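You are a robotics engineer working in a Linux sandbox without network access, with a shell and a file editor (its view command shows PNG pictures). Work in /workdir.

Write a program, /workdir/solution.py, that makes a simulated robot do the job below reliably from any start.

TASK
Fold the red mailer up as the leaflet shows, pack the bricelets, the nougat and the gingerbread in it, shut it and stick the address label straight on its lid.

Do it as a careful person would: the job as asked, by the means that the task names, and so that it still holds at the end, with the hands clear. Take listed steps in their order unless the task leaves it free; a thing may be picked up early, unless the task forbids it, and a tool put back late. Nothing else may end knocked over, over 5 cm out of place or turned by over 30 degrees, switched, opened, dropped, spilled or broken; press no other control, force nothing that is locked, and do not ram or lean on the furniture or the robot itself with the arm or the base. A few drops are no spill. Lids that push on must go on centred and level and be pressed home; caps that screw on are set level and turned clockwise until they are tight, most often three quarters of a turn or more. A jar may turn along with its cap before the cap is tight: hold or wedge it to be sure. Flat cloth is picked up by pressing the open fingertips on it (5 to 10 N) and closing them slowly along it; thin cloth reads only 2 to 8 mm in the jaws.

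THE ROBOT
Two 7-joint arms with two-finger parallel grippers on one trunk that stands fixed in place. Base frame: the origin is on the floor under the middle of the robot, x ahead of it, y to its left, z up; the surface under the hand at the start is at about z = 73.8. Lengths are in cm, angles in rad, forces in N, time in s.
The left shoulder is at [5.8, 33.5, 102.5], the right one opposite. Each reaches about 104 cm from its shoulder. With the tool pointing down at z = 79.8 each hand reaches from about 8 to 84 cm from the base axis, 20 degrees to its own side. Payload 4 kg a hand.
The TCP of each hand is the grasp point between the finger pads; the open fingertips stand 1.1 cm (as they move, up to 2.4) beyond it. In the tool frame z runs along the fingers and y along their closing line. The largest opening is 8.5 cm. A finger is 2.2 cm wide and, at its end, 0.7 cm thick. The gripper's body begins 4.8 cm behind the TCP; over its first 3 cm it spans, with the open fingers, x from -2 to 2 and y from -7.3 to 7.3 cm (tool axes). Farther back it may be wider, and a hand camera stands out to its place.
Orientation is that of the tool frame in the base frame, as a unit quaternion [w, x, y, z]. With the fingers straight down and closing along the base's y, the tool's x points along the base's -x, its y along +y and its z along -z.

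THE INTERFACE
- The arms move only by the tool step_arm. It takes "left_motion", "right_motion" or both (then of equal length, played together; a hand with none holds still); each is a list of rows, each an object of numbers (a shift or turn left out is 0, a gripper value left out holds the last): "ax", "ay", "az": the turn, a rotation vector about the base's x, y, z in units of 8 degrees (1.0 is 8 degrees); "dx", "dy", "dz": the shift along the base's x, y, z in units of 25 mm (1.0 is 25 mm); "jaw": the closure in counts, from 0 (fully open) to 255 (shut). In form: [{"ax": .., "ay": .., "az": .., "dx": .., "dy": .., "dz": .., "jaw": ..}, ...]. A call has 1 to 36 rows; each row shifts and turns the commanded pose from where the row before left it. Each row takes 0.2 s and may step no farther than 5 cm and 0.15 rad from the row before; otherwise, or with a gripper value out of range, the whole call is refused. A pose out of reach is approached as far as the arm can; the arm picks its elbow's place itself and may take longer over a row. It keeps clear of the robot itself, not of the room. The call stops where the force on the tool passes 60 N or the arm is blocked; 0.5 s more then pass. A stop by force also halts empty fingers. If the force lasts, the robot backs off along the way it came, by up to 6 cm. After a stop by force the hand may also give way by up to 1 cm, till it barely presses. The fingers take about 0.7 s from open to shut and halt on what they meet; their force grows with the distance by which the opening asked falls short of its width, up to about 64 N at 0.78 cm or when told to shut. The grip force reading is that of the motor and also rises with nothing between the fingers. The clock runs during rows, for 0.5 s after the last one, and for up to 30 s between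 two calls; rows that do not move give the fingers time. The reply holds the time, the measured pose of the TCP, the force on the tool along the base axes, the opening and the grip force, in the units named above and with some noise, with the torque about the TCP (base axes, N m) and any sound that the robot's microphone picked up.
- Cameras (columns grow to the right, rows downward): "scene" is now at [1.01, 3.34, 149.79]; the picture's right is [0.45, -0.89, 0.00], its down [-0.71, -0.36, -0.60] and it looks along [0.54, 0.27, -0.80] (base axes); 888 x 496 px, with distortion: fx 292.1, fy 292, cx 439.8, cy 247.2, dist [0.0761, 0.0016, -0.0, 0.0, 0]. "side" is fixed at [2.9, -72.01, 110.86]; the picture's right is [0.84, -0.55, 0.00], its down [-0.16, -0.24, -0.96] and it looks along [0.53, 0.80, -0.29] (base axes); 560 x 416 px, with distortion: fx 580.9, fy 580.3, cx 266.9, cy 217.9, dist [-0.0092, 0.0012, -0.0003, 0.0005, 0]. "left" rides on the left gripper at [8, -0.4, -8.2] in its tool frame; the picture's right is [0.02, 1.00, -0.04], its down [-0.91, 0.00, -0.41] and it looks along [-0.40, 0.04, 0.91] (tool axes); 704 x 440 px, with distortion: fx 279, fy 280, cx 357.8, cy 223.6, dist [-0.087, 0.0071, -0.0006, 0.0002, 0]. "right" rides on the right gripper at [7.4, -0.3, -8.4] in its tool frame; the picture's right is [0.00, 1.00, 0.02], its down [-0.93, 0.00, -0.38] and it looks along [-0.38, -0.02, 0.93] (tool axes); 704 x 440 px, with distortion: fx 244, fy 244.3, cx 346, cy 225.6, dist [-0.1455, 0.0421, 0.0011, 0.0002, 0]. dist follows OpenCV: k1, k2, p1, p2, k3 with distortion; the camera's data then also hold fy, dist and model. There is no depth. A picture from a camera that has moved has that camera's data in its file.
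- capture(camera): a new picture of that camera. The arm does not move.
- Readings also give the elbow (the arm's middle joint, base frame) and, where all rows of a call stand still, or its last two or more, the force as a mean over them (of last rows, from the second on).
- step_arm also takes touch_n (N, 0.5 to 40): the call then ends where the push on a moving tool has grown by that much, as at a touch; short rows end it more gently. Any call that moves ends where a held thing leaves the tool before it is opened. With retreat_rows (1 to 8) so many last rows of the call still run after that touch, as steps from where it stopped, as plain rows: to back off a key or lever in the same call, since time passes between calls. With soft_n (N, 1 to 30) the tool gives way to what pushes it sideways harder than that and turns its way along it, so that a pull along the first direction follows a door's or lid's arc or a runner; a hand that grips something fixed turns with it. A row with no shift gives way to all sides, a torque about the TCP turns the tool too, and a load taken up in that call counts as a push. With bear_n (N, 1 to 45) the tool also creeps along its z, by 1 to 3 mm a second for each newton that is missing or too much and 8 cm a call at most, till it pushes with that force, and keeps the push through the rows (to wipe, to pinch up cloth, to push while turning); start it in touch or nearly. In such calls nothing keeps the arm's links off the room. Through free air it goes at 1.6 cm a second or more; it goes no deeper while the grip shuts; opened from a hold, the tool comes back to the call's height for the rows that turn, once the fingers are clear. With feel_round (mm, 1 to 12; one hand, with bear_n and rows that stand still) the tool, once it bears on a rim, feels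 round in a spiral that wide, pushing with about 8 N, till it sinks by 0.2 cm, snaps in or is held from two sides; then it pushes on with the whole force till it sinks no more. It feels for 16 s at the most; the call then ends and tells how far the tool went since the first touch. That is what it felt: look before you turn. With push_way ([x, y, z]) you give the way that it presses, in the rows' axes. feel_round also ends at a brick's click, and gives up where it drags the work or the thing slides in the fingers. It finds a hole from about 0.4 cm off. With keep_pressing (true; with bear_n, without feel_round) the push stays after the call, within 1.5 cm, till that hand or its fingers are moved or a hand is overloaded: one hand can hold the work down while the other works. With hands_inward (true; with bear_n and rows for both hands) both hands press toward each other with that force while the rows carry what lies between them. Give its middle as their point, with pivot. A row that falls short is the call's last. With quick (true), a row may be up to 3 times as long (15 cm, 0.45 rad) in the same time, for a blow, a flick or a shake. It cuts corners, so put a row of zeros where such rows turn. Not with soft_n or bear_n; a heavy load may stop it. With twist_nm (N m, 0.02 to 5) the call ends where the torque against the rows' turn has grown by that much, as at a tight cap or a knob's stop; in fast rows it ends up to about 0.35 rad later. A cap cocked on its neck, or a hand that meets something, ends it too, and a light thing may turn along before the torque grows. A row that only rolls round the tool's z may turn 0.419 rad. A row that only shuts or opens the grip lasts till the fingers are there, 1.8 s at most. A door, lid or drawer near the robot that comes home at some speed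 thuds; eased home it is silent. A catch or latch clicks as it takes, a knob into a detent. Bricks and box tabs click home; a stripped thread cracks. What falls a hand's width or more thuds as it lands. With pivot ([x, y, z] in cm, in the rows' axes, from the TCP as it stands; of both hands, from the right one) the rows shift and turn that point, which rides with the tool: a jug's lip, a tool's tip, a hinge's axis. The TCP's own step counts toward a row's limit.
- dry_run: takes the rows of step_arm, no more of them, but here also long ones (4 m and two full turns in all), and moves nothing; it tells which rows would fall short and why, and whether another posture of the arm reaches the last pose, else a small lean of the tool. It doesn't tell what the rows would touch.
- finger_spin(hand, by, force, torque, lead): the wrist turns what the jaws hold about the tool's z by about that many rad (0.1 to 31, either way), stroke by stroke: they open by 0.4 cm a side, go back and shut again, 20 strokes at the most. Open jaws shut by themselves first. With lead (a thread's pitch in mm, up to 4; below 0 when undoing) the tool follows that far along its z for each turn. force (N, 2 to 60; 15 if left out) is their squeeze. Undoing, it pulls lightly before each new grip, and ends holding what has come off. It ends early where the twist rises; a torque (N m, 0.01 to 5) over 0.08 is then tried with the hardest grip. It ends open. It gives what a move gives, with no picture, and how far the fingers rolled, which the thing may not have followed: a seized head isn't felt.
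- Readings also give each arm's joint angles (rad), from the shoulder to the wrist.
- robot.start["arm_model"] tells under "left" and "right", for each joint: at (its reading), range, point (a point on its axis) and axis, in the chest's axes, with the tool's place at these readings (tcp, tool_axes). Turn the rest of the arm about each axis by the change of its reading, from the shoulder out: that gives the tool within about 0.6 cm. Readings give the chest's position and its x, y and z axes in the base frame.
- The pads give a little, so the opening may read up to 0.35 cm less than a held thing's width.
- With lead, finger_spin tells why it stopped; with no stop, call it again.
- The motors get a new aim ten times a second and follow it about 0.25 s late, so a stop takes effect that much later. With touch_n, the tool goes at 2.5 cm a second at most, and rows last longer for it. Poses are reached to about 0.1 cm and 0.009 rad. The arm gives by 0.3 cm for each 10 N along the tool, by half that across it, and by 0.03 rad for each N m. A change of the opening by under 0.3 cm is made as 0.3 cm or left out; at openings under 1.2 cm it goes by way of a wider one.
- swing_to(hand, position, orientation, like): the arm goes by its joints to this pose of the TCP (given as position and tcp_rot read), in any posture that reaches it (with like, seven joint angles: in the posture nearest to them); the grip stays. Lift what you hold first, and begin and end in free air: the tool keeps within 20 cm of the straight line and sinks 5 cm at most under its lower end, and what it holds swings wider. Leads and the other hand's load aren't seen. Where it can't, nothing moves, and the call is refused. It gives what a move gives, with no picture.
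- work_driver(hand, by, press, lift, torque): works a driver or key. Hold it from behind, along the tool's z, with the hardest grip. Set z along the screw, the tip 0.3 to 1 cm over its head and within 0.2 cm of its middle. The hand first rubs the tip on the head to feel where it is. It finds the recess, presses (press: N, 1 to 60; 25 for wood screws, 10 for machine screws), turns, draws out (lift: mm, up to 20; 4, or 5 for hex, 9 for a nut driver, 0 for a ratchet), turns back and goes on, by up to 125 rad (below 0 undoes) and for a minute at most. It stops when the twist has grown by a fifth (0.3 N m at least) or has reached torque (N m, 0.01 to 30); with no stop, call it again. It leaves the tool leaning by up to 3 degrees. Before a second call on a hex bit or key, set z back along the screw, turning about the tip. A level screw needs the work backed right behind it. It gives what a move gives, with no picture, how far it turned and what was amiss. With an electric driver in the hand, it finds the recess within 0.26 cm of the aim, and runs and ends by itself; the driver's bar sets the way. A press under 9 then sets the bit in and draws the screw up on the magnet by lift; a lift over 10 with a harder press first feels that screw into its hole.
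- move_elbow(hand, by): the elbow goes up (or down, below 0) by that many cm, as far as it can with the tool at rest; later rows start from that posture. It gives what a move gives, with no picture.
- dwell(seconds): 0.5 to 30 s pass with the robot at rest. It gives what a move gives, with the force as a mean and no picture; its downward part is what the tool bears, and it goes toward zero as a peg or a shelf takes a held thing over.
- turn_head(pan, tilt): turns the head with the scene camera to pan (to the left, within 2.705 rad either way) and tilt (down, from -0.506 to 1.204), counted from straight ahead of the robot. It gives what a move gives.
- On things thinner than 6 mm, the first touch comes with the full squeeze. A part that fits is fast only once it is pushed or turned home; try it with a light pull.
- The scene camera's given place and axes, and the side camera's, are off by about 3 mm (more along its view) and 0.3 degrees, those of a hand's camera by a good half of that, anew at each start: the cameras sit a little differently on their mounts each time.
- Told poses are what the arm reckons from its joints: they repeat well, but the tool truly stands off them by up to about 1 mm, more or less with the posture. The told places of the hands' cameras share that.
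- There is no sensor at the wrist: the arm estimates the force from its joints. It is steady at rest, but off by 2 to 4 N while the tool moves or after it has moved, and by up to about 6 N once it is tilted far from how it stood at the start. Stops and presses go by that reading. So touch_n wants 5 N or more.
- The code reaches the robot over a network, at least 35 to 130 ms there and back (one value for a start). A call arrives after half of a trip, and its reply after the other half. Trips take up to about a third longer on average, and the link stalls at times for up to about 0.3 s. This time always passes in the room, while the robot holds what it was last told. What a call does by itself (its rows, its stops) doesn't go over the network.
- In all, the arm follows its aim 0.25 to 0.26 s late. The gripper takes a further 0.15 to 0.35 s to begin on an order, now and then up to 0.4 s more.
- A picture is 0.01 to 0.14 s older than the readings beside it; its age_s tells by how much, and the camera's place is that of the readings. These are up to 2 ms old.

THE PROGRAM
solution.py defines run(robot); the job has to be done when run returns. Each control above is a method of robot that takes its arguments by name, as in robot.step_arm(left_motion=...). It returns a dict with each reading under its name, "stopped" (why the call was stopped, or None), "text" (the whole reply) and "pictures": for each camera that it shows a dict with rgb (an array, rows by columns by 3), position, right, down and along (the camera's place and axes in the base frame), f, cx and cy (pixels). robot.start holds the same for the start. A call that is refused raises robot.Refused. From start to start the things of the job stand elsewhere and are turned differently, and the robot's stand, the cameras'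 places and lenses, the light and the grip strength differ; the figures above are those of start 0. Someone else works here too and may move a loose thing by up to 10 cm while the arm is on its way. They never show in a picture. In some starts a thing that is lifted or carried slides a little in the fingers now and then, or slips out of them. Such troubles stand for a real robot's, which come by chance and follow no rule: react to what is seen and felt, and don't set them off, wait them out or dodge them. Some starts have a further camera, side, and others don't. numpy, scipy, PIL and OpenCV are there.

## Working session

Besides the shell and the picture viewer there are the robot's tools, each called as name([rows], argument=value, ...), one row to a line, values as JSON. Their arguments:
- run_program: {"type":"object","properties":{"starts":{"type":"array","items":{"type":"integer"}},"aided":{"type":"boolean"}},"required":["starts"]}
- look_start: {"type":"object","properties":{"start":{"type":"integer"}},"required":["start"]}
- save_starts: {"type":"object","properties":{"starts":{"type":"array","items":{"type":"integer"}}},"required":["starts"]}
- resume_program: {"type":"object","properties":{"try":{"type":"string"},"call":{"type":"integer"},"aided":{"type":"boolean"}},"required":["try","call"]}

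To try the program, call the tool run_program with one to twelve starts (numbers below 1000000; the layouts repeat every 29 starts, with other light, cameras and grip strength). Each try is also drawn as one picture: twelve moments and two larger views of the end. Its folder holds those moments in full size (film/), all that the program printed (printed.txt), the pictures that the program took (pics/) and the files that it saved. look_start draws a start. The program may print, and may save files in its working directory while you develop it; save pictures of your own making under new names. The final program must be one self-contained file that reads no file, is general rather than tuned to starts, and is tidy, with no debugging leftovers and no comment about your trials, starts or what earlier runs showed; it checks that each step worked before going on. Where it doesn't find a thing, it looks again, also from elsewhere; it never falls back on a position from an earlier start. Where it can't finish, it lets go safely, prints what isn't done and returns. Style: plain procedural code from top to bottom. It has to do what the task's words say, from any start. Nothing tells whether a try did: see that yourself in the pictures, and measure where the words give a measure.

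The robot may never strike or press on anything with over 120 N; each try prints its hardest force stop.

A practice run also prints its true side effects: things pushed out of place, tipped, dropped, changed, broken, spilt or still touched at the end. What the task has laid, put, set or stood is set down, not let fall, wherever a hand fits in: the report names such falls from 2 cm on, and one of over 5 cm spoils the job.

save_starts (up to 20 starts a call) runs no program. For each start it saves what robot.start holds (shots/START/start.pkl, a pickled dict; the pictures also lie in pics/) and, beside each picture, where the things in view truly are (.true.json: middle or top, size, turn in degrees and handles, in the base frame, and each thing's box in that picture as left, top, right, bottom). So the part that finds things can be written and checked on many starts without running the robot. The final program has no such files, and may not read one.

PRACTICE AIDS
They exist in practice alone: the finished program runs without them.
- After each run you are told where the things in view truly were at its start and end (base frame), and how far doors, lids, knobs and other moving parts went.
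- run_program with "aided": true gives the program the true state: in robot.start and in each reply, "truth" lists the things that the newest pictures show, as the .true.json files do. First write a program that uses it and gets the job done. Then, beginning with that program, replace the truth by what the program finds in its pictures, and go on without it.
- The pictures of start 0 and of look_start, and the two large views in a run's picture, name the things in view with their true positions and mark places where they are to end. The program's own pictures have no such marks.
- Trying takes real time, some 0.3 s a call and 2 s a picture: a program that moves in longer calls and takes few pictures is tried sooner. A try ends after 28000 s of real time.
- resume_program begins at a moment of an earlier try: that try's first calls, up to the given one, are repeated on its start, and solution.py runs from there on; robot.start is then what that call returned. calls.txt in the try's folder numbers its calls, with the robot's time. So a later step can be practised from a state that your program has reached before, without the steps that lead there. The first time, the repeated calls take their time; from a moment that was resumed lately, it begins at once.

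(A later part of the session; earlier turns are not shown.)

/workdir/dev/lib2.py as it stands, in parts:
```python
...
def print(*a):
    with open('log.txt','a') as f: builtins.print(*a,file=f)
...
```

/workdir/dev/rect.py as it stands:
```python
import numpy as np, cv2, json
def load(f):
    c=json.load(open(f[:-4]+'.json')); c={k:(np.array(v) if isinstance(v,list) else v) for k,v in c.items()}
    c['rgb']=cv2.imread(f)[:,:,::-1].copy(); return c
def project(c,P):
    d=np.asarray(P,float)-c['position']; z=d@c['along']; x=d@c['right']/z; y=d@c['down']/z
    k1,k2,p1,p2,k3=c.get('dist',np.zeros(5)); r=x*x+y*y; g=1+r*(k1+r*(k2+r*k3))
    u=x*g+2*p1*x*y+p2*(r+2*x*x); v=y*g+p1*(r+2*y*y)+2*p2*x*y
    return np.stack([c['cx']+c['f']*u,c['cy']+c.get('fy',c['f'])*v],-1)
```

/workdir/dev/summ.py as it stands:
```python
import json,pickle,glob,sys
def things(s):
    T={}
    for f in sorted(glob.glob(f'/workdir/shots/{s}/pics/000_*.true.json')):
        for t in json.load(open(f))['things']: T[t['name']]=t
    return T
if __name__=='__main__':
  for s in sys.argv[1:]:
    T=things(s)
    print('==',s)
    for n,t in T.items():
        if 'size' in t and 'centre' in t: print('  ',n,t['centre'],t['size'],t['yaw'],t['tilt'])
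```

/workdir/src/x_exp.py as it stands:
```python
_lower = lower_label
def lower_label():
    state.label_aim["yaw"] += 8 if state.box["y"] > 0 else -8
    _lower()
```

run_program(starts=[46,68,93,70,96,87], aided=true)

```text
start 46: the program ran to its end; ended at 745 s after 402 calls; force stops 0; side effects: gp nougat broken; picture: runs/067_start46/film.png
truly, at the start (base frame, cm): red mailer middle [40.7, 2.6, 75.0], turned -105.0 degrees; bricelets middle [39.1, -36.7, 75.7], turned -114.0 degrees; red mailer inside top [41.1, 2.5, 75.1], turned -105.0 degrees; nougat middle [48.1, -38.5, 75.7], turned -103.0 degrees; gingerbread middle [58.3, -36.9, 75.6], turned -155.0 degrees; address label middle [51.2, 36.4, 82.4], turned -98.0 degrees; red mailer left back ear middle [52.6, 11.5, 75.0], turned to 0.0 degrees (shut 90.0, open 0.0); red mailer back wall middle [49.8, 0.2, 75.0], turned to -0.0 degrees (shut 90.0, open 0.0); red mailer left lid wing middle [61.8, 8.7, 75.0], turned to 0.0 degrees (shut 90.0, open 0.0); red mailer lid middle [58.8, -2.2, 75.0], turned to 0.0 degrees (shut 90.0, open 0.0); red mailer left outer wall middle [43.9, 15.1, 75.0], turned to -0.0 degrees (shut 90.0, open 0.0); red mailer left wall top middle [44.9, 18.8, 75.0], turned to 0.0 degrees (shut 90.0, open 0.0); red mailer tuck flap middle [67.6, -4.5, 75.0], turned to -0.0 degrees (shut 90.0, open 0.0); red mailer left inner wall middle [45.9, 22.5, 75.0], turned to 0.0 degrees (shut 90.0, open 0.0); red mailer right back ear middle [46.7, -11.1, 75.0], turned to 0.0 degrees (shut 90.0, open 0.0); red mailer right lid wing middle [56.1, -13.1, 75.0], turned to 0.0 degrees (shut 90.0, open 0.0)
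truly, at the end (base frame, cm): red mailer middle [52.3, -0.2, 75.0], turned -87.0 degrees; bricelets middle [52.9, -0.3, 75.9], turned -86.0 degrees; red mailer inside top [52.7, -0.2, 75.1], turned -87.0 degrees; nougat middle [52.1, -0.3, 77.6], turned -87.0 degrees; gingerbread middle [51.8, -0.3, 79.1], turned -88.0 degrees; address label middle [52.0, -2.5, 82.1], turned -88.0 degrees; red mailer left wall top middle [51.7, 8.9, 82.2], turned to 88.7 degrees (shut 90.0, open 0.0); red mailer left front ear middle [48.5, 8.7, 78.5], turned to 89.5 degrees (shut 90.0, open 0.0); red mailer left lid wing middle [51.8, 8.0, 79.3], turned to 96.0 degrees (shut 90.0, open 0.0); red mailer left outer wall middle [51.7, 9.1, 78.6], turned to 89.6 degrees (shut 90.0, open 0.0); red mailer left inner wall middle [51.7, 8.6, 78.7], turned to 90.7 degrees (shut 90.0, open 0.0); red mailer lid middle [52.3, -0.2, 82.0], turned to 91.4 degrees (shut 90.0, open 0.0); red mailer left back ear middle [54.9, 9.1, 78.4], turned to 89.5 degrees (shut 90.0, open 0.0); red mailer front wall middle [46.4, -0.6, 78.6], turned to 89.4 degrees (shut 90.0, open 0.0); red mailer tuck flap middle [46.6, -0.6, 78.5], turned to 88.3 degrees (shut 90.0, open 0.0); red mailer back wall middle [58.1, 0.1, 78.6], turned to 90.7 degrees (shut 90.0, open 0.0)
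truly, parts that move: red mailer left back ear turns from 90 (shut) to 0 (open) degrees: 0 at the start, -17.7 to 166.9 on the way, 89.5 at the end; red mailer back wall turns from 90 (shut) to 0 (open) degrees: -0 at the start, -0 to 149 on the way, 90.7 at the end; red mailer left lid wing turns from 90 (shut) to 0 (open) degrees: 0 at the start, 0 to 167.9 on the way, 96 at the end; red mailer lid turns from 90 (shut) to 0 (open) degrees: 0 at the start, -14.1 to 91.5 on the way, 91.4 at the end; red mailer left outer wall turns from 90 (shut) to 0 (open) degrees: -0 at the start, -4.9 to 90.3 on the way, 89.6 at the end; red mailer left wall top turns from 90 (shut) to 0 (open) degrees: 0 at the start, 0 to 103.7 on the way, 88.7 at the end; red mailer tuck flap turns from 90 (shut) to 0 (open) degrees: -0 at the start, -0 to 111.5 on the way, 88.3 at the end; red mailer left inner wall turns from 90 (shut) to 0 (open) degrees: 0 at the start, 0 to 95.3 on the way, 90.7 at the end
The mailer is folded, packed, shut and labelled.

start 68: the program ran to its end; ended at 719 s after 394 calls; force stops 0; side effects: none; picture: runs/067_start68/film.png
truly, at the start (base frame, cm): red mailer middle [56.7, 8.4, 74.5], turned -131.0 degrees; bricelets middle [54.4, -37.7, 75.2], turned 90.0 degrees; red mailer inside top [57.0, 8.1, 74.6], turned -131.0 degrees; nougat middle [63.3, -31.8, 75.2], turned -96.0 degrees; gingerbread middle [76.5, -34.7, 75.2], turned 111.0 degrees; address label middle [57.1, 36.8, 81.9], turned -88.0 degrees; red mailer front wall middle [49.5, 14.5, 74.5], turned to 0.0 degrees (shut 90.0, open 0.0); red mailer right front ear middle [42.0, 5.6, 74.5], turned to -0.0 degrees (shut 90.0, open 0.0); red mailer right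 inner wall middle [43.2, -7.2, 74.5], turned to 0.0 degrees (shut 90.0, open 0.0); red mailer left front ear middle [57.3, 23.3, 74.5], turned to -0.0 degrees (shut 90.0, open 0.0); red mailer right outer wall middle [48.2, -1.4, 74.5], turned to -0.0 degrees (shut 90.0, open 0.0); red mailer right lid wing middle [63.6, -12.5, 74.5], turned to 0.0 degrees (shut 90.0, open 0.0); red mailer right back ear middle [56.0, -6.6, 74.5], turned to 0.0 degrees (shut 90.0, open 0.0); red mailer right wall top middle [45.7, -4.3, 74.5], turned to 0.0 degrees (shut 90.0, open 0.0); red mailer left outer wall middle [65.1, 18.2, 74.5], turned to -0.0 degrees (shut 90.0, open 0.0); red mailer back wall middle [63.8, 2.2, 74.5], turned to -0.0 degrees (shut 90.0, open 0.0)
truly, at the end (base frame, cm): red mailer middle [54.9, 0.8, 74.5], turned -92.0 degrees; bricelets middle [55.5, 0.7, 75.4], turned 88.0 degrees; red mailer inside top [55.3, 0.8, 74.6], turned -92.0 degrees; nougat middle [55.0, 0.7, 77.1], turned -92.0 degrees; gingerbread middle [54.6, 0.8, 78.7], turned -92.0 degrees; address label middle [54.8, -1.4, 81.6], turned -93.0 degrees; red mailer left wall top middle [55.2, 9.9, 81.7], turned to 89.5 degrees (shut 90.0, open 0.0); red mailer left lid wing middle [55.2, 9.0, 78.8], turned to 96.7 degrees (shut 90.0, open 0.0); red mailer left front ear middle [52.0, 10.0, 78.0], turned to 89.5 degrees (shut 90.0, open 0.0); red mailer left outer wall middle [55.2, 10.1, 78.1], turned to 89.7 degrees (shut 90.0, open 0.0); red mailer left inner wall middle [55.2, 9.7, 78.2], turned to 90.7 degrees (shut 90.0, open 0.0); red mailer left back ear middle [58.4, 9.8, 77.9], turned to 89.5 degrees (shut 90.0, open 0.0); red mailer lid middle [54.9, 0.8, 81.5], turned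 to 91.4 degrees (shut 90.0, open 0.0); red mailer front wall middle [49.0, 1.0, 78.1], turned to 89.4 degrees (shut 90.0, open 0.0); red mailer tuck flap middle [49.2, 1.0, 78.0], turned to 88.2 degrees (shut 90.0, open 0.0); red mailer back wall middle [60.7, 0.6, 78.1], turned to 90.6 degrees (shut 90.0, open 0.0)
truly, parts that move: red mailer front wall turns from 90 (shut) to 0 (open) degrees: 0 at the start, -37.1 to 129.1 on the way, 89.4 at the end; red mailer right front ear turns from 90 (shut) to 0 (open) degrees: -0 at the start, -0 to 158.8 on the way, 89.5 at the end; red mailer right inner wall turns from 90 (shut) to 0 (open) degrees: 0 at the start, 0 to 105 on the way, 91.3 at the end; red mailer left front ear turns from 90 (shut) to 0 (open) degrees: -0 at the start, -0 to 161.1 on the way, 89.5 at the end; red mailer right outer wall turns from 90 (shut) to 0 (open) degrees: -0 at the start, -0.5 to 90.3 on the way, 89.6 at the end; red mailer right lid wing turns from 90 (shut) to 0 (open) degrees: 0 at the start, 0 to 171.3 on the way, 97.4 at the end; red mailer right back ear turns from 90 (shut) to 0 (open) degrees: 0 at the start, -40.7 to 165.1 on the way, 89.5 at the end; red mailer right wall top turns from 90 (shut) to 0 (open) degrees: 0 at the start, -0.1 to 101.8 on the way, 88.1 at the end
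The mailer is folded, packed, shut and labelled.

start 93: the program ran to its end; ended at 528 s after 326 calls; force stops 0; side effects: nougat was let fall 2 cm into its place; picture: runs/067_start93/film.png
truly, at the start (base frame, cm): red mailer middle [58.0, 1.2, 75.0], turned -93.0 degrees; bricelets middle [49.7, -32.3, 75.7], turned -101.0 degrees; red mailer inside top [58.4, 1.1, 75.1], turned -93.0 degrees; nougat middle [58.0, -36.7, 75.7], turned -109.0 degrees; gingerbread middle [73.8, -37.2, 75.7], turned 1.0 degrees; address label middle [67.7, 35.7, 82.4], turned -60.0 degrees; red mailer front wall middle [48.6, 1.6, 75.0], turned to 0.0 degrees (shut 90.0, open 0.0); red mailer left front ear middle [49.3, 13.3, 75.0], turned to -0.0 degrees (shut 90.0, open 0.0); red mailer right inner wall middle [57.1, -19.4, 75.0], turned to 0.0 degrees (shut 90.0, open 0.0); red mailer left outer wall middle [58.6, 14.1, 75.0], turned to -0.0 degrees (shut 90.0, open 0.0); red mailer right wall top middle [57.3, -15.6, 75.0], turned to 0.0 degrees (shut 90.0, open 0.0); red mailer left wall top middle [58.8, 17.9, 75.0], turned to 0.0 degrees (shut 90.0, open 0.0); red mailer right front ear middle [48.2, -10.1, 75.0], turned to -0.0 degrees (shut 90.0, open 0.0); red mailer left inner wall middle [58.9, 21.7, 75.0], turned to 0.0 degrees (shut 90.0, open 0.0); red mailer right outer wall middle [57.5, -11.8, 75.0], turned to -0.0 degrees (shut 90.0, open 0.0); red mailer left back ear middle [67.8, 12.4, 75.0], turned to 0.0 degrees (shut 90.0, open 0.0)
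truly, at the end (base frame, cm): red mailer middle [54.7, 0.2, 75.0], turned -91.0 degrees; bricelets middle [55.4, 0.3, 75.9], turned -91.0 degrees; red mailer inside top [55.1, 0.1, 75.1], turned -91.0 degrees; nougat middle [54.7, -35.3, 75.7], turned -110.0 degrees; gingerbread middle [73.8, -37.2, 75.7], turned 1.0 degrees; address label middle [67.7, 35.7, 82.4], turned -60.0 degrees; red mailer right lid wing middle [60.7, -11.2, 88.0], turned to 0.3 degrees (shut 90.0, open 0.0); red mailer left lid wing middle [61.1, 11.3, 88.0], turned to 0.3 degrees (shut 90.0, open 0.0); red mailer right wall top middle [54.6, -9.0, 82.2], turned to 88.3 degrees (shut 90.0, open 0.0); red mailer right outer wall middle [54.6, -9.2, 78.6], turned to 89.6 degrees (shut 90.0, open 0.0); red mailer right inner wall middle [54.6, -8.7, 78.7], turned to 91.2 degrees (shut 90.0, open 0.0); red mailer right back ear middle [57.8, -9.0, 78.5], turned to 89.5 degrees (shut 90.0, open 0.0); red mailer right front ear middle [51.3, -8.9, 78.5], turned to 89.5 degrees (shut 90.0, open 0.0); red mailer tuck flap middle [61.3, 0.0, 96.9], turned to -0.0 degrees (shut 90.0, open 0.0); red mailer left wall top middle [54.9, 9.3, 82.2], turned to 88.1 degrees (shut 90.0, open 0.0); red mailer left front ear middle [51.6, 9.3, 78.5], turned to 89.5 degrees (shut 90.0, open 0.0)
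truly, parts that move: red mailer front wall turns from 90 (shut) to 0 (open) degrees: 0 at the start, -36 to 125.7 on the way, 89.2 at the end; red mailer left front ear turns from 90 (shut) to 0 (open) degrees: -0 at the start, -0 to 161 on the way, 89.5 at the end; red mailer right inner wall turns from 90 (shut) to 0 (open) degrees: 0 at the start, 0 to 102.1 on the way, 91.2 at the end; red mailer left outer wall turns from 90 (shut) to 0 (open) degrees: -0 at the start, -0.2 to 90.3 on the way, 89.6 at the end; red mailer right wall top turns from 90 (shut) to 0 (open) degrees: 0 at the start, 0 to 102.3 on the way, 88.3 at the end; red mailer left wall top turns from 90 (shut) to 0 (open) degrees: 0 at the start, -0.1 to 104 on the way, 88.1 at the end; red mailer right front ear turns from 90 (shut) to 0 (open) degrees: -0 at the start, -0.1 to 162 on the way, 89.5 at the end; red mailer left inner wall turns from 90 (shut) to 0 (open) degrees: 0 at the start, 0 to 106.7 on the way, 91.4 at the end
Stopped: the nougat could not be picked up. Not done: pack the nougat, pack the gingerbread, fold the wings, fold the tuck, shut the lid, take the label, stick the label on.

start 70: the program ran to its end; ended at 815 s after 422 calls; force stops 0; side effects: none; picture: runs/067_start70/film.png
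truly, at the start (base frame, cm): red mailer middle [58.2, -9.6, 74.1], turned -69.0 degrees; bricelets middle [53.4, -46.5, 74.8], turned -130.0 degrees; red mailer inside top [58.5, -9.4, 74.2], turned -69.0 degrees; nougat middle [67.1, -40.3, 74.7], turned 104.0 degrees; gingerbread middle [77.0, -37.4, 74.8], turned -118.0 degrees; address label middle [53.9, 30.5, 81.5], turned -96.0 degrees; red mailer left inner wall middle [50.8, 9.7, 74.1], turned to 0.0 degrees (shut 90.0, open 0.0); red mailer left wall top middle [52.2, 6.1, 74.1], turned to 0.0 degrees (shut 90.0, open 0.0); red mailer left outer wall middle [53.5, 2.5, 74.1], turned to -0.0 degrees (shut 90.0, open 0.0); red mailer left back ear middle [62.7, 4.7, 74.1], turned to 0.0 degrees (shut 90.0, open 0.0); red mailer left front ear middle [45.3, -1.9, 74.1], turned to -0.0 degrees (shut 90.0, open 0.0); label feeder middle [57.7, 30.1, 77.7], turned -96.0 degrees; red mailer right inner wall middle [65.5, -28.8, 74.1], turned to 0.0 degrees (shut 90.0, open 0.0); red mailer right front ear middle [53.6, -23.8, 74.1], turned to -0.0 degrees (shut 90.0, open 0.0); red mailer right wall top middle [64.1, -25.2, 74.1], turned to 0.0 degrees (shut 90.0, open 0.0); red mailer left lid wing middle [71.8, 7.7, 74.1], turned to 0.0 degrees (shut 90.0, open 0.0)
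truly, at the end (base frame, cm): red mailer middle [55.0, -5.6, 74.1], turned -89.0 degrees; bricelets middle [55.5, -5.4, 75.0], turned -88.0 degrees; red mailer inside top [55.4, -5.5, 74.2], turned -89.0 degrees; nougat middle [54.8, -5.6, 76.6], turned -88.0 degrees; gingerbread middle [54.6, -5.5, 78.2], turned -88.0 degrees; address label middle [54.7, -8.0, 81.2], turned -91.0 degrees; red mailer left wall top middle [54.8, 3.6, 81.3], turned to 88.5 degrees (shut 90.0, open 0.0); red mailer left lid wing middle [54.8, 2.6, 78.3], turned to 97.7 degrees (shut 90.0, open 0.0); red mailer left front ear middle [51.5, 3.5, 77.5], turned to 89.5 degrees (shut 90.0, open 0.0); red mailer left outer wall middle [54.8, 3.8, 77.7], turned to 89.6 degrees (shut 90.0, open 0.0); red mailer left inner wall middle [54.8, 3.3, 77.7], turned to 90.9 degrees (shut 90.0, open 0.0); red mailer left back ear middle [58.0, 3.6, 77.5], turned to 89.5 degrees (shut 90.0, open 0.0); red mailer lid middle [55.0, -5.6, 81.1], turned to 91.5 degrees (shut 90.0, open 0.0); red mailer front wall middle [49.1, -5.7, 77.6], turned to 89.4 degrees (shut 90.0, open 0.0); red mailer tuck flap middle [49.3, -5.7, 77.5], turned to 88.1 degrees (shut 90.0, open 0.0); red mailer back wall middle [60.8, -5.4, 77.7], turned to 90.6 degrees (shut 90.0, open 0.0)
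truly, parts that move: red mailer left inner wall turns from 90 (shut) to 0 (open) degrees: 0 at the start, 0 to 101.5 on the way, 90.9 at the end; red mailer left wall top turns from 90 (shut) to 0 (open) degrees: 0 at the start, 0 to 103.2 on the way, 88.5 at the end; red mailer left outer wall turns from 90 (shut) to 0 (open) degrees: -0 at the start, -3.9 to 90.3 on the way, 89.6 at the end; red mailer left back ear turns from 90 (shut) to 0 (open) degrees: 0 at the start, -41 to 165.8 on the way, 89.5 at the end; red mailer left front ear turns from 90 (shut) to 0 (open) degrees: -0 at the start, -0 to 161.4 on the way, 89.5 at the end; red mailer right inner wall turns from 90 (shut) to 0 (open) degrees: 0 at the start, 0 to 107.4 on the way, 91.5 at the end; red mailer right front ear turns from 90 (shut) to 0 (open) degrees: -0 at the start, -0 to 159.9 on the way, 89.5 at the end; red mailer right wall top turns from 90 (shut) to 0 (open) degrees: 0 at the start, -0.2 to 103.9 on the way, 88.6 at the end
The mailer is folded, packed, shut and labelled.

start 96: the program ran to its end; ended at 482 s after 246 calls; force stops 0; side effects: none; picture: runs/067_start96/film.png
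truly, at the start (base frame, cm): red mailer middle [58.4, -3.9, 73.9], turned -64.0 degrees; bricelets middle [48.2, -39.5, 74.6], turned 94.0 degrees; red mailer inside top [58.8, -3.7, 74.0], turned -64.0 degrees; nougat middle [59.2, -41.1, 74.6], turned -104.0 degrees; gingerbread middle [67.5, -34.9, 74.6], turned -66.0 degrees; address label middle [57.2, 30.4, 81.3], turned -95.0 degrees; red mailer left front ear middle [44.9, 2.6, 73.9], turned to -0.0 degrees (shut 90.0, open 0.0); red mailer left wall top middle [51.1, 11.2, 73.9], turned to 0.0 degrees (shut 90.0, open 0.0); red mailer left inner wall middle [49.5, 14.6, 73.9], turned to 0.0 degrees (shut 90.0, open 0.0); red mailer left outer wall middle [52.8, 7.8, 73.9], turned to -0.0 degrees (shut 90.0, open 0.0); red mailer front wall middle [49.9, -8.0, 73.9], turned to 0.0 degrees (shut 90.0, open 0.0); red mailer right front ear middle [55.1, -18.5, 73.9], turned to -0.0 degrees (shut 90.0, open 0.0); red mailer left back ear middle [61.7, 10.7, 73.9], turned to 0.0 degrees (shut 90.0, open 0.0); red mailer right wall top middle [65.7, -19.0, 73.9], turned to 0.0 degrees (shut 90.0, open 0.0); red mailer right inner wall middle [67.3, -22.4, 73.9], turned to 0.0 degrees (shut 90.0, open 0.0); red mailer right outer wall middle [64.0, -15.6, 73.9], turned to -0.0 degrees (shut 90.0, open 0.0)
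truly, at the end (base frame, cm): red mailer middle [52.2, -5.2, 73.9], turned -91.0 degrees; bricelets middle [46.0, -41.1, 74.6], turned 95.0 degrees; red mailer inside top [52.6, -5.2, 74.0], turned -91.0 degrees; nougat middle [59.2, -41.1, 74.6], turned -103.0 degrees; gingerbread middle [70.4, -38.4, 74.6], turned -66.0 degrees; address label middle [57.2, 30.4, 81.3], turned -95.0 degrees; red mailer right lid wing middle [57.9, -16.6, 86.9], turned to 1.4 degrees (shut 90.0, open 0.0); red mailer right wall top middle [52.1, -14.4, 81.1], turned to 88.0 degrees (shut 90.0, open 0.0); red mailer right front ear middle [48.8, -14.3, 77.3], turned to 89.5 degrees (shut 90.0, open 0.0); red mailer right outer wall middle [52.0, -14.6, 77.5], turned to 89.7 degrees (shut 90.0, open 0.0); red mailer right inner wall middle [52.1, -14.1, 77.6], turned to 92.0 degrees (shut 90.0, open 0.0); red mailer right back ear middle [55.3, -14.4, 77.3], turned to 89.5 degrees (shut 90.0, open 0.0); red mailer tuck flap middle [58.2, -5.4, 95.8], turned to -0.0 degrees (shut 90.0, open 0.0); label feeder middle [61.0, 30.1, 77.5], turned -95.0 degrees; red mailer left lid wing middle [58.4, 5.9, 86.9], turned to 0.4 degrees (shut 90.0, open 0.0); red mailer lid middle [58.2, -5.4, 86.8], turned to 0.6 degrees (shut 90.0, open 0.0)
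truly, parts that move: red mailer left front ear turns from 90 (shut) to 0 (open) degrees: -0 at the start, -0 to 161.2 on the way, 89.5 at the end; red mailer left wall top turns from 90 (shut) to 0 (open) degrees: 0 at the start, 0 to 103.5 on the way, 88.2 at the end; red mailer left inner wall turns from 90 (shut) to 0 (open) degrees: 0 at the start, 0 to 103.2 on the way, 92.2 at the end; red mailer left outer wall turns from 90 (shut) to 0 (open) degrees: -0 at the start, -4.2 to 90.4 on the way, 89.7 at the end; red mailer front wall turns from 90 (shut) to 0 (open) degrees: 0 at the start, -38.7 to 126.2 on the way, 89.9 at the end; red mailer right front ear turns from 90 (shut) to 0 (open) degrees: -0 at the start, -0 to 158.3 on the way, 89.5 at the end; red mailer left back ear turns from 90 (shut) to 0 (open) degrees: 0 at the start, -28.9 to 166.3 on the way, 89.5 at the end; red mailer right wall top turns from 90 (shut) to 0 (open) degrees: 0 at the start, -0.2 to 103.8 on the way, 88 at the end
Stopped: the bricelets could not be picked up. Not done: pack the bricelets, pack the nougat, pack the gingerbread, fold the wings, fold the tuck, shut the lid, take the label, stick the label on.

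start 87: the program ran to its end; ended at 816 s after 451 calls; force stops 0; side effects: none; picture: runs/067_start87/film.png
truly, at the start (base frame, cm): red mailer middle [41.3, 10.6, 73.9], turned -86.0 degrees; bricelets middle [34.7, -22.1, 74.6], turned -73.0 degrees; red mailer inside top [41.7, 10.6, 74.0], turned -86.0 degrees; nougat middle [46.7, -25.9, 74.6], turned 56.0 degrees; gingerbread middle [57.8, -21.2, 74.6], turned 56.0 degrees; address label middle [48.0, 40.5, 81.3], turned -64.0 degrees; red mailer left back ear middle [49.8, 22.9, 73.9], turned to 0.0 degrees (shut 90.0, open 0.0); red mailer left outer wall middle [40.5, 23.5, 73.9], turned to -0.0 degrees (shut 90.0, open 0.0); red mailer left lid wing middle [59.4, 23.0, 73.9], turned to 0.0 degrees (shut 90.0, open 0.0); red mailer left wall top middle [40.2, 27.4, 73.9], turned to 0.0 degrees (shut 90.0, open 0.0); red mailer back wall middle [50.7, 11.2, 73.9], turned to -0.0 degrees (shut 90.0, open 0.0); red mailer left inner wall middle [40.0, 31.1, 73.9], turned to 0.0 degrees (shut 90.0, open 0.0); label feeder middle [51.4, 42.1, 77.5], turned -64.0 degrees; red mailer lid middle [60.0, 11.8, 73.9], turned to 0.0 degrees (shut 90.0, open 0.0); red mailer left front ear middle [31.3, 21.7, 73.9], turned to -0.0 degrees (shut 90.0, open 0.0); red mailer right inner wall middle [42.6, -9.9, 73.9], turned to 0.0 degrees (shut 90.0, open 0.0)
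truly, at the end (base frame, cm): red mailer middle [52.7, 4.9, 73.9], turned -91.0 degrees; bricelets middle [53.1, 5.1, 74.8], turned 90.0 degrees; red mailer inside top [53.1, 4.9, 74.0], turned -91.0 degrees; nougat middle [52.5, 5.0, 76.5], turned 89.0 degrees; gingerbread middle [52.2, 5.1, 78.1], turned 89.0 degrees; address label middle [52.5, 2.5, 81.0], turned -92.0 degrees; red mailer left wall top middle [52.9, 14.0, 81.1], turned to 87.6 degrees (shut 90.0, open 0.0); red mailer left front ear middle [49.7, 14.1, 77.3], turned to 89.5 degrees (shut 90.0, open 0.0); red mailer left lid wing middle [53.0, 13.0, 78.2], turned to 97.4 degrees (shut 90.0, open 0.0); red mailer left outer wall middle [52.9, 14.3, 77.5], turned to 89.7 degrees (shut 90.0, open 0.0); red mailer left inner wall middle [52.9, 13.8, 77.6], turned to 92.6 degrees (shut 90.0, open 0.0); red mailer lid middle [52.8, 4.9, 80.9], turned to 91.4 degrees (shut 90.0, open 0.0); red mailer left back ear middle [56.1, 13.9, 77.3], turned to 89.5 degrees (shut 90.0, open 0.0); red mailer front wall middle [46.8, 5.0, 77.4], turned to 89.4 degrees (shut 90.0, open 0.0); red mailer tuck flap middle [47.1, 5.0, 77.4], turned to 88.2 degrees (shut 90.0, open 0.0); red mailer back wall middle [58.5, 4.8, 77.5], turned to 90.6 degrees (shut 90.0, open 0.0)
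truly, parts that move: red mailer left back ear turns from 90 (shut) to 0 (open) degrees: 0 at the start, -45.5 to 162.4 on the way, 89.5 at the end; red mailer left outer wall turns from 90 (shut) to 0 (open) degrees: -0 at the start, -0.5 to 90.4 on the way, 89.7 at the end; red mailer left lid wing turns from 90 (shut) to 0 (open) degrees: 0 at the start, 0 to 170.1 on the way, 97.4 at the end; red mailer left wall top turns from 90 (shut) to 0 (open) degrees: 0 at the start, -0.1 to 104.1 on the way, 87.6 at the end; red mailer back wall turns from 90 (shut) to 0 (open) degrees: -0 at the start, -0 to 157 on the way, 90.6 at the end; red mailer left inner wall turns from 90 (shut) to 0 (open) degrees: 0 at the start, 0 to 104.4 on the way, 92.6 at the end; red mailer lid turns from 90 (shut) to 0 (open) degrees: 0 at the start, -14.7 to 91.5 on the way, 91.4 at the end; red mailer left front ear turns from 90 (shut) to 0 (open) degrees: -0 at the start, -0 to 160.9 on the way, 89.5 at the end
The mailer is folded, packed, shut and labelled.
```

```bash
cd /workdir; mv src/x_exp.py dev/x_exp067.py; dev/sides 067; cat src/e_cartons.py
```

```text
46 5 r seen 66,87,84 | 84/90/90/71/13 | n 8 86/86/93 press 0
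46 6 l seen 86,87,88 | -/93/90/73/13 | n 8 -/87/92 press 0
68 5 r seen 78,89,88 | 87/92/90/72/13 | n 8 87/83/96 press 0
68 6 l seen 87,87,88 | -/93/90/73/13 | n 8 -/90/91 press -1
70 5 r seen 79,90,88 | 88/92/90/74/13 | n 8 88/87/92 press 0
70 6 l seen 88,87,88 | -/93/90/73/12 | n 8 -/87/92 press 0
87 5 l seen 81,90,88 | 88/91/90/73/13 | n 14 88/88/93 press -1
87 6 r seen 87,87,89 | -/95/91/74/12 | n 8 -/88/92 press -1
93 5 l seen 78,89,90 | 89/90/90/73/13 | n 8 89/82/97 press 0
93 6 r seen 89,88,89 | -/94/91/72/13 | n 8 -/84/96 press 0
96 5 r seen 78,94,87 | 88/92/90/73/13 | n 8 88/88/92 press -1
96 6 l seen 89,89,88 | -/94/92/73/13 | n 8 -/88/92 press -1
# ---------------------------------------------------------------- the cartons

GRIP_HEIGHT = 0.45


def over_carton(carton, height, opening, back=0.0):
    """The right hand with its jaws across a carton and its fingertips at that height over the table."""
    yaw = wrap(carton["yaw"], 180)
    tool = frame(-UP, (cos(yaw), sin(yaw), 0))
    tcp = vec(carton["x"], carton["y"], state.table + height + finger_length(min(carton["width"], opening)))
    return tcp - back * tool[:, 0], tool, opening


def holding():
    return grip_force(RIGHT) > 0.5


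def find_again(name):
    go(RIGHT, home(RIGHT))
    state.cartons[name] = look_round(lambda view: spot_carton(name, view), name)


def distance_to_others(name):
    return distance_to([rectangle(carton)[0] for other, carton in state.cartons.items() if other != name])


def push_clear(name, distance):
    """Pushes a carton lengthwise off or away from its neighbours."""
    carton, from_mailer = state.cartons[name], distance_to(mailer(state.box))

    def room(way):
        finger = shifted(carton, (-way * (carton["length"] / 2 + 1.8), 0, 0), length=2.2, width=2.7)
        goal = shifted(carton, (way * 9, 0, 0))
        free = distance(finger) > 0 and on_table(rectangle(goal)[0]).all() and min(from_mailer(finger), from_mailer(goal)) > 2
        return free, distance({**goal, "length": 2.2, "width": carton["width"] + 4})

    way = max(SIDES, key=room)
    first, last = [shifted(carton, (way * (u - carton["length"] / 2), 0, 0)) for u in (-1.8, 7.9)]
    go(RIGHT, over_carton(first, 8, 0), over_carton(first, 3.5, 0))
    if not go(RIGHT, over_carton(first, 0.5, 0), touch_n=8):
        go(RIGHT, over_carton(last, 0.5, 0), step=0.8)
    go(RIGHT, here(RIGHT, (0, 0, 9)))
    find_again(name)


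def gauge(name, carton):
    """Nudges a carton to and fro between the jaws: its play there tells its width better than its edges do."""
    opening, offsets = carton["width"] + 0.7, []
    go(RIGHT, here(RIGHT, opening=opening))
    for way in SIDES:
        go(RIGHT, over_carton(shifted(carton, (0, 0.85 * way, 0)), GRIP_HEIGHT, opening), step=0.4)
        seen = measure_carton(name, look(RIGHT)[0], shifted(carton, (0, 0.5 * way, 0)))
        offsets.append(local(seen, pose(RIGHT)[0])[1])
    play = np.clip(offsets[1] - offsets[0], 0.55, 0.9)
    state.widths[name] = max(gap(RIGHT) - play, state.widths.get(name, 0))
    return shifted(carton, (0, 0.85 - play / 2, 0), width=state.widths[name])


def squeeze(carton):
    """Shuts the jaws just enough to hold a soft carton, a little more once the cartons prove stiff.

    The last opening asked is about the one at which the jaws halt, so that they do not drive on from there.
    """
    for width in carton["width"] - vec(0, 0.22, 0.44):
        opening = width - np.interp(state.borne, [7, 13], [0.32, 0.39])
        go(RIGHT, over_carton(carton, GRIP_HEIGHT + 0.06, opening + 0.55))
        go(RIGHT, here(RIGHT, -0.03 * UP, opening), here(RIGHT, -0.06 * UP, width - 0.14))
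        wait(0.5)
        if grip_force(RIGHT) > 1.2:
            break
    state.borne = max(state.borne, grip_force(RIGHT))
    return gap(RIGHT) - 0.03


def pick(name):
    """Takes a carton gently by its long sides and lifts it a little."""
    for _ in range(7):
        carton = state.cartons[name]
        go(RIGHT, over_carton(carton, 11, OPEN, 6))
        seen = spot_carton(name, look(RIGHT)[0])
        if seen["fit"] < 0.6:
            find_again(name)
            continue
        state.cartons[name] = seen
        if apart(seen, carton) > 2:
            continue
        opening, distance = seen["width"] + 1.4, distance_to_others(name)
        if distance({**seen, "length": 2.2, "width": opening + 2}) == 0:
            push_clear(name, distance)
            continue
        go(RIGHT, over_carton(seen, 3.5, opening))
        again = measure_carton(name, look(RIGHT)[0], seen)
        if again["fit"] > 0.4 and apart(again, seen) < 0.7 and not go(RIGHT, over_carton(seen, GRIP_HEIGHT, opening), touch_n=8):
            seen = gauge(name, seen)
            go(RIGHT, over_carton(seen, 3, squeeze(seen)), step=1.5)
            if holding():
                return seen
        go(RIGHT, here(RIGHT, opening=opening))
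        go(RIGHT, here(RIGHT, (0, 0, 9)))
    raise Trouble(f"the {name} could not be picked up")


def set_aside(name, spot):
    spot = {**spot, "width": pick(name)["width"]}
    grip = state.aim[RIGHT][2]
    go(RIGHT, over_carton(spot, 3, grip), step=2.5)
    if holding():
        go(RIGHT, over_carton(spot, 0.5, grip), touch_n=10)
    go(RIGHT, here(RIGHT, opening=spot["width"] + 1.4))
    go(RIGHT, here(RIGHT, (0, 0, 6)))
    find_again(name)


def pile(layers):
    return CARD + 1.65 * layers


def lay_in(width, layer):
    """Carries the held carton over the side wall and sets it down in the box, whose walls the knuckles only just pass."""
    tool, steep, grip = down(-90, 0, -0.08), down(-90, 0, -0.25), state.aim[RIGHT][2]
    v, height = ((0.75, 2.15), (0.35, 2.7), (0.1, 4.3))[layer]
    entry = vec(0, 1.45, height + 1.65)
    for waypoint in (at((18, -2, 9.5), tool, grip), at((0, -2, 9.5), tool, grip), at((0, 1.2, 6.5), steep, grip)):
        if holding():
            go(RIGHT, waypoint)
    laid = holding()
    if laid:
        for shift in (0, 0.4, -0.4):
            touched = go(RIGHT, at(entry + shift * Y, steep, grip), at((0, v + shift, height), tool, grip), touch_n=12)
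            if not touched or fingertips(RIGHT)[2] < height + 0.6 or shift < 0:
                break
            go(RIGHT, at((0, 1.2, 6.5), steep, grip))
        go(RIGHT, here(RIGHT, opening=width + 0.35))
        go(RIGHT, here(RIGHT, (0, 0, max(0, pile(layer + 1) + 0.7 - fingertips(RIGHT)[2]))), step=0.5)
    go(RIGHT, here(RIGHT, opening=2.5))
    if fingertips(RIGHT)[0] < 9:
        go(RIGHT, at((0, 0, 6.5), tool, 2.5), at((0, -2, 12), tool, 2.5), step=2)
    go(RIGHT, at((6, -2, 12), tool, OPEN))
    return laid


def inside(name, top):
    """Whether the right hand's camera sees a carton's colour in the box."""
    view = look(RIGHT)[0]
    colour = COLOURS[name](view) + 0.5 if name in COLOURS else -red(view)
    grid = np.stack(np.meshgrid(span(-7, 7, 0.25), span(-4, 4, 0.25), [top]), -1)
    return (seen_at(view, colour, placed(state.box, grid)) > 0).mean() > 0.04


def pack(name):
    """Lays a carton on the pile in the middle of the box, where the wings and the tuck pass it."""
    layer = len(CARTONS) - len(state.cartons)
    for _ in range(5):
        width = pick(name)["width"]
        u, v, _ = fingertips(RIGHT)
        go(RIGHT, here(RIGHT, (max(0, 29 - u) * (v > 0), 0, 0)), at((27, -2, 3.5), down(-90), state.aim[RIGHT][2]))
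        locate(OPEN_BOX)
        packed = lay_in(width, layer) or inside(name, pile(layer + 1))
        go(RIGHT, here(RIGHT, (20, 0, 0)))
        if not packed:
            find_again(name)
        if packed or apart(state.cartons[name], state.box) < 7:
            del state.cartons[name]
            return
    raise Trouble(f"the {name} kept slipping")
```

```bash
cd /workdir && f() { dev/lg 067 $1 $2 'gauge|squeeze|pick|push_clear|^=[bng]|^!|lay_in|pack:' | grep -v '^=box' | sed -E 's/\| \([-0-9. ]+\) -?[0-9]+ .*//; s/ z=[0-9.]+//; s/length=/l=/; s/width=/w=/' | cut -c1-125; }; f 96 7 | head -48
```

```text
#229 pick:888 R(29.7 -6.0 11.8) g8.48/0.1 F(-2 0 0) 
=bricelets x=70.71 y=-39.95 l=12.6 w=5.04 yaw=114.0 fit=0.94 | err (24.7 1.1 0.8) 19.0 [12.5, 5.2, 1.7] t0
#231 pick:888 R(28.8 17.2 11.9) g8.48/0.0 F(-1 1 2) 
=bricelets x=46.09 y=-40.99 l=12.4 w=5.09 yaw=94.2 fit=1.00 | err (0.1 0.1 0.8) -0.8 [12.5, 5.2, 1.7] t0
#233 pick:888 R(30.0 -5.4 11.9) g8.48/0.0 F(-1 0 1) 
=bricelets x=70.67 y=-39.97 l=12.5 w=5.00 yaw=114.4 fit=0.87 | err (24.7 1.1 0.8) 19.4 [12.5, 5.2, 1.7] t0
#235 pick:888 R(28.9 17.1 12.1) g8.48/0.2 F(-1 -2 1) 
=bricelets x=46.07 y=-41.02 l=12.4 w=5.10 yaw=94.3 fit=1.00 | err (0.1 0.1 0.8) -0.7 [12.5, 5.2, 1.7] t0
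#237 pick:888 R(29.9 -5.3 12.0) g8.48/0.1 F(-2 0 1) 
=bricelets x=70.75 y=-39.97 l=12.5 w=5.03 yaw=114.5 fit=0.89 | err (24.7 1.1 0.8) 19.5 [12.5, 5.2, 1.7] t0
#239 pick:888 R(28.8 17.2 12.1) g8.48/0.0 F(-1 -1 2) 
=bricelets x=46.08 y=-40.99 l=12.4 w=5.10 yaw=94.2 fit=1.00 | err (0.1 0.1 0.8) -0.8 [12.5, 5.2, 1.7] t0
#241 pick:888 R(29.9 -5.3 11.9) g8.48/0.1 F(2 0 1) 
=bricelets x=70.70 y=-39.95 l=12.5 w=5.02 yaw=114.2 fit=0.89 | err (24.7 1.1 0.8) 19.2 [12.5, 5.2, 1.7] t0
<run_path>.Trouble: the bricelets could not be picked up
```

```bash
cd /workdir && dev/grips 067
```

```text
46: | b5.2 5.42/0.2 5.12/13.7 8.49  | n4.2 4.19/0.3 4.09/9.5 8.49 <heard: crack> 3.91/0.4 3.63/12.3 8.49  | g5.4 5.49 5.27/22.1 8.49 L0.19/0.0 L0.19/0.1 L0.03/86.7 L0.03/86.2 
68: | b5.2 5.51 5.17/9.7 8.53  | n3.9 4.11 3.81/15.3 8.53  | g5.6 5.81 5.47/16.5 8.53 L0.31/0.1 L0.24/0.1 L0.03/57.9 L0.03/57.8 
70: | n4.1 4.28 4.01/5.4 8.51  | b5.2 5.43 5.17/8.6 8.47  | n4.1 4.41/0.2 4.01/5.3 8.47  | g5.5 5.72 5.43/8.1 8.47 L0.15/0.1 L0.15/0.4 L0.04/24.3 L0.04/23.2 
87: | b5.2 5.52 5.12/4.7 8.52  | n3.8 4.04 3.68/4.5 8.52  | g5.2 5.56 5.16/5.8 8.52  | b5.2 5.52 5.12/5.4 8.52  | n3.8 4.20 3.76/1.8 8.52  | g5.2 5.52 5.20/4.7 8.52 L0.20/0.6 L0.24/0.0 L0.04/29.4 L0.28/31.6 
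93: | b5.2 5.42 5.21/1.3 8.47  | n3.8 3.99 3.74/5.0 8.47  | n3.8 3.99 3.74/5.8 8.47  | n3.8 4.03 3.74/4.8 8.47  | n3.8 3.92 3.81/5.2 8.47  | n3.8 3.92 3.74/5.6 8.47  | n3.8 3.95 3.74/6.1 8.47  | n3.8 3.92 3.81/4.8 8.47 
96: | b5.2 5.44 5.16/6.8 8.52  | g5.1 5.32 5.04/7.0 8.52 
```

```bash
cd /workdir && sed -n '/^def find_edge/,/^def measure_carton/p' src/c_find.py; f() { dev/lg 067 $1 $2 'squeeze|pick|push_clear|^!|lay_in|pack:' | grep -v '^=box' | sed -E 's/\| \([-0-9. ]+\) -?[0-9]+ .*//; s/ z=[0-9.]+//; s/length=/l=/; s/width=/w=/; s/L\([^)]*\) g[^ ]+ F\([^)]*\) //' | cut -c1-125; }; f 93 8 | head -30; echo;  f 46 8 | head -12; dev/lg 067 46 8 '^=nougat|gauge' | head -7 | cut -c1-150
```

```text
def find_edge(view, blank):
    """The table's front edge: the first long line before the mailer where the picture turns darker."""
    depths = span(8, 30, 0.25)
    grid = np.stack(np.meshgrid(-depths, span(-50, 50, 1), [0]), -1)[:, :, 0][..., [1, 0, 2]]
    image = sum(channels(view)) * (red(view) < -0.3)
    yaws = span(-105, -75, 0.5)
    falls = []
    for yaw in yaws:
        bright = seen_at(view, image, placed({**blank, "yaw": yaw}, grid))
        seen = (bright[:, :-3] > 0) & (bright[:, 3:] > 0)
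        falls.append((ratio(bright[:, :-3], bright[:, 3:], 1, 0.2) * seen).sum(0) / (seen.sum(0) + 10))
    falls = np.array(falls)
    first = np.argmax(falls.max(0) > min(0.4, 0.85 * falls.max()))
    best, depth = np.unravel_index(np.argmax(falls[:, first:first + 8]), falls[:, first:first + 8].shape)
    x, y, z = placed({**blank, "yaw": yaws[best]}, (0, 0.6 - depths[first + depth], 0))
    return {"x": x, "y": y, "z": z, "yaw": yaws[best], "fit": 1.8 * falls.max()}


def spot_carton(name, view):
    """A carton's rough place from one picture."""
    points = level(state.table + CARTON_HEIGHT)
    length, width = CARTONS[name]
    colour = COLOURS.get(name)
    values = seen_at(view, colour(view), points) if colour else 3 * paleness(view, points)
    away = np.linalg.norm(local(state.label, points)[..., :2] - (0, 3), axis=-1) > 16
    guess = {**densest(points, np.clip(values, 0, 1) * on_table(points) * away, 2.5), "length": length, "width": width}
    colour = colour or pale_at({**guess, "yaw": 0, "length": 6, "width": 6})
    guesses = [{**guess, "yaw": yaw} for yaw in range(0, 180, 15)]
    return measure_carton(name, view, match_area([view], colour, rectangle, guesses, {"x": 2, "y": 2, "yaw": 10}, 12))


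def measure_carton(name, view, guess):
#211 pick:888 R(41.9 1.5 12.1) g8.50/0.0 F(-1 -1 0) 
#213 pick:900 R(36.7 4.2 3.6) g5.00/0.0 F(1 2 1) 
#215 pick:902 R(36.8 4.2 0.6) g5.00/0.0 F(0 0 2) 
#221 squeeze:875 R(36.7 3.6 0.5) g3.99/0.1 F(-1 0 1) 
#222 squeeze:876 R(36.7 3.6 0.5) g3.74/5.0 F(0 0 4) 
#223 squeeze:877 R(36.7 3.6 0.5) g3.74/5.7 F(-1 0 3) 
#224 pick:904 R(36.6 3.6 3.0) g3.67/0.2 F(0 -1 0) 
#225 pick:907 R(36.6 3.6 3.2) g4.97/0.0 F(0 -1 0) 
#226 pick:908 R(36.6 3.5 12.0) g4.97/0.1 F(0 -1 2) 
#227 pick:888 R(42.5 2.3 12.2) g8.50/0.2 F(-1 0 0) 
#229 pick:900 R(36.5 3.8 3.8) g5.00/0.0 F(1 -1 1) 
#231 pick:902 R(36.5 3.7 0.7) g5.00/0.1 F(0 1 2) 
#237 squeeze:875 R(36.2 3.1 0.5) g3.99/0.0 F(1 -1 0) 
#238 squeeze:876 R(36.2 3.2 0.5) g3.74/5.8 F(1 -1 2) 
#239 squeeze:877 R(36.2 3.2 0.5) g3.74/5.2 F(1 -1 2) 
#240 pick:904 R(36.3 3.2 3.0) g3.71/0.1 F(0 -1 -1) 
#241 pick:907 R(36.3 3.2 3.2) g5.04/0.1 F(0 -1 -1) 
#242 pick:908 R(36.3 3.2 12.2) g5.04/0.0 F(1 0 0) 
#243 pick:888 R(42.1 1.7 12.1) g8.50/0.0 F(0 1 0) 
#245 pick:900 R(36.4 3.2 3.8) g5.04/0.1 F(1 0 1) 
#247 pick:902 R(36.4 3.1 0.6) g5.04/0.1 F(0 2 0) 
#253 squeeze:875 R(36.2 2.6 0.6) g4.03/0.1 F(1 0 1) 
#254 squeeze:876 R(36.2 2.6 0.5) g3.74/4.8 F(2 -1 3) 
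#255 squeeze:877 R(36.2 2.6 0.5) g3.74/5.3 F(2 0 3) 
#256 pick:904 R(36.2 2.6 2.9) g3.67/0.2 F(1 0 1) 
#257 pick:907 R(36.2 2.6 3.1) g5.00/0.0 F(0 0 1) 
#258 pick:908 R(36.1 2.6 12.1) g4.97/0.1 F(2 0 0) 
#259 pick:888 R(42.0 1.2 12.1) g8.50/0.0 F(1 1 0) 
#261 pick:900 R(36.1 2.8 3.7) g4.93/0.0 F(0 -1 2) 
#263 pick:902 R(36.1 2.8 0.7) g4.93/0.2 F(0 2 1) 

#219 pick:888 R(43.3 -6.5 12.1) g8.53/0.1 F(-1 0 0) 
#221 pick:900 R(38.2 -4.3 3.7) g5.27/0.0 F(-1 0 0) 
#223 pick:902 R(38.1 -4.3 0.7) g5.27/0.2 F(0 -1 -1) 
#229 squeeze:875 R(38.0 -4.9 0.6) g4.19/0.3 F(1 1 1) 
#230 squeeze:876 R(38.0 -4.9 0.5) g4.09/9.5 F(-1 1 1) 
#231 squeeze:877 R(38.0 -4.9 0.6) g4.87/0.3 F(-2 0 0) 
!TEXT heard: crack
#232 squeeze:875 R(38.0 -4.9 0.5) g3.91/0.4 F(0 1 0) 
#233 squeeze:876 R(38.0 -4.9 0.5) g3.63/12.3 F(0 1 2) 
#234 squeeze:877 R(38.0 -4.9 0.5) g3.63/12.5 F(0 1 2) 
#235 pick:904 R(38.0 -4.8 2.9) g3.63/12.1 F(0 -1 -1) 
#236 pack:965 R(27.1 -2.0 3.5) g3.63/12.8 F(-1 1 -1) 
=nougat x=48.12 y=-38.50 z=76.50 length=11.7 width=3.88 yaw=76.4 fit=1.00 | err (0.0 0.0 0.8) -0.6 [12.1, 4.2, 1.6] t0
=nougat x=48.20 y=-38.22 z=76.50 length=11.6 width=3.81 yaw=76.6 fit=1.00 | err (0.1 0.3 0.8) -0.4 [12.1, 4.2, 1.6] t0
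#224 gauge:858 R(38.1 -4.3 0.6) g4.59/0.1 F(0 -1 -1) | (-0.1 0.7 0.1) 0 lwt=89 rbe=90 rfe=90 riw=90 row=90 rwt=89
#225 gauge:860 R(38.4 -3.5 0.5) g4.59/0.0 F(0 -1 1) | (-0.1 0.7 0.1) 0 lwt=89 rbe=90 rfe=90 riw=90 row=90 rwt=89
=nougat x=48.84 y=-38.32 z=76.50 length=11.5 width=3.83 yaw=76.1 fit=1.00 | err (0.1 0.4 0.8) -0.9 [12.1, 4.2, 1.6] t0
#227 gauge:860 R(37.9 -5.1 0.6) g4.59/0.1 F(0 1 2) | (-0.1 0.7 0.1) 0 lwt=89 rbe=90 rfe=90 riw=90 row=90 rwt=89
=nougat x=47.65 y=-38.03 z=76.50 length=11.5 width=3.83 yaw=76.6 fit=1.00 | err (0.2 0.4 0.8) -0.4 [12.1, 4.2, 1.6] t0
```

View /workdir/runs/067_start96/pics/230_right.png

```text
The path /workdir/runs/067_start96/pics/230_right.png does not exist. Please provide a valid path.
```

```bash
cd /workdir && ls runs/067_start96/pics | grep png | tail -9 | tr '\n' ' '; python3 - <<'E'
import glob
from PIL import Image
fs=sorted(glob.glob('/workdir/runs/067_start96/pics/*right.png'))[-7:-5]
ims=[Image.open(f) for f in fs]
o=Image.new('RGB',(1408,440)); [o.paste(im,(704*i,0)) for i,im in enumerate(ims)]; o.save('/tmp/v1.png'); print(fs)
E
cat dev/h.py | cut -c1-200
```

```text
255_left.png 261_scene.png 263_right.png 265_right.png 267_right.png 269_right.png 271_right.png 273_right.png 275_right.png ['/workdir/runs/067_start96/pics/263_right.png', '/workdir/runs/067_start96/pics/265_right.png']
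"""offline harness"""
import sys,glob,pickle,time,json; sys.path.insert(0,'/workdir/dev')
import numpy as np
np.set_printoptions(precision=2,suppress=True,linewidth=200)
for f in sorted(glob.glob('/workdir/src/[a-y]_*.py')): exec(compile(open(f).read(),f,'exec'),globals())
from summ import things
import rect
def startviews(s):
    d=pickle.load(open(f'/workdir/shots/{s}/start.pkl','rb')); state.readings=dict(d); state.mounts={}; state.table=73.8
    return {n:dict(p,name=n,rgb=np.asarray(p['rgb'],np.float32),spheres=robot_spheres()) for n,p in d['pictures'].items()}
def fileview(f):
    c=rect.load(f); return dict(c,name=f.split('_')[-1][:-4],rgb=c['rgb'].astype(np.float32),spheres=np.array([[0,0,-100,1.]]))
def draw(view,polys,scale=2,crop=True,col=(0,255,0),pad=30):
    eye,ax=camera_pose(view,state.mounts); c=dict(view,position=eye,right=ax[:,0],down=ax[:,1],along=ax[:,2])
    im=cv2.resize(view['rgb'].astype(np.uint8),None,fx=scale,fy=scale,interpolation=cv2.INTER_CUBIC); Q=[]
    for p in polys:
        P=np.vstack([np.linspace(a,b,8) for a,b in zip(p,np.roll(p,-1,0))]); d=(P-eye)@ax; P=P[d[:,2]>0.45*np.linalg.norm(d,axis=1)]
        if len(P)<2: continue
        q=(rect.project(c,P)+0.5)*scale-0.5; Q.append(q)
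        cv2.polylines(im,[(q*8).astype(np.int32)],False,col,1,cv2.LINE_AA,3)
    if crop and Q:
        Q=np.vstack(Q); a=np.maximum(Q.min(0)-pad*scale,0).astype(int); b=(Q.max(0)+pad*scale).astype(int); im=im[a[1]:b[1],a[0]:b[0]]
    return im
def sheet(ims,out,cols=3,w=600):
    ims=[cv2.resize(m,None,fx=w/max(m.shape[:2]),fy=w/max(m.shape[:2]),interpolation=cv2.INTER_AREA) for m in ims if m.size]
    h=max(m.shape[0] for m in ims); W=np.zeros((h*((len(ims)+cols-1)//cols),w*cols+2,3),np.uint8)
    for i,m in enumerate(ims): W[h*(i//cols):h*(i//cols)+m.shape[0],w*(i%cols):w*(i%cols)+m.shape[1]]=m
    cv2.imwrite(out,W[:,:,::-1])
def show(p): return ' '.join(f"{k if isinstance(k,str) else k[0]+str(k[1])}={v:.2f}" for k,v in p.items())
def picof(run,call):
    """picture file of a capture call"""
    d=glob.glob(f'/workdir/runs/{run}')[0]
    caps=[int(l.split()[0]) for l in open(f'{d}/calls.txt') if l.strip().endswith('capture')]
    fs=[f for f in sorted(glob.glob(f'{d}/pics/*.png')) if not f.split('/')[-1].startswith('000')]
    return fs[caps.index(call)-len(caps)]
def callview(run,call):
    v=fileview(picof(run,call)); v['spheres']=pickle.load(open(f'/workdir/runs/{run}/spheres.pkl','rb'))[call]; return v
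def loadstate(run,n):
    d=pickle.load(open(f'/workdir/runs/{run}/state{n}.pkl','rb')); vars(state).update(d)
```

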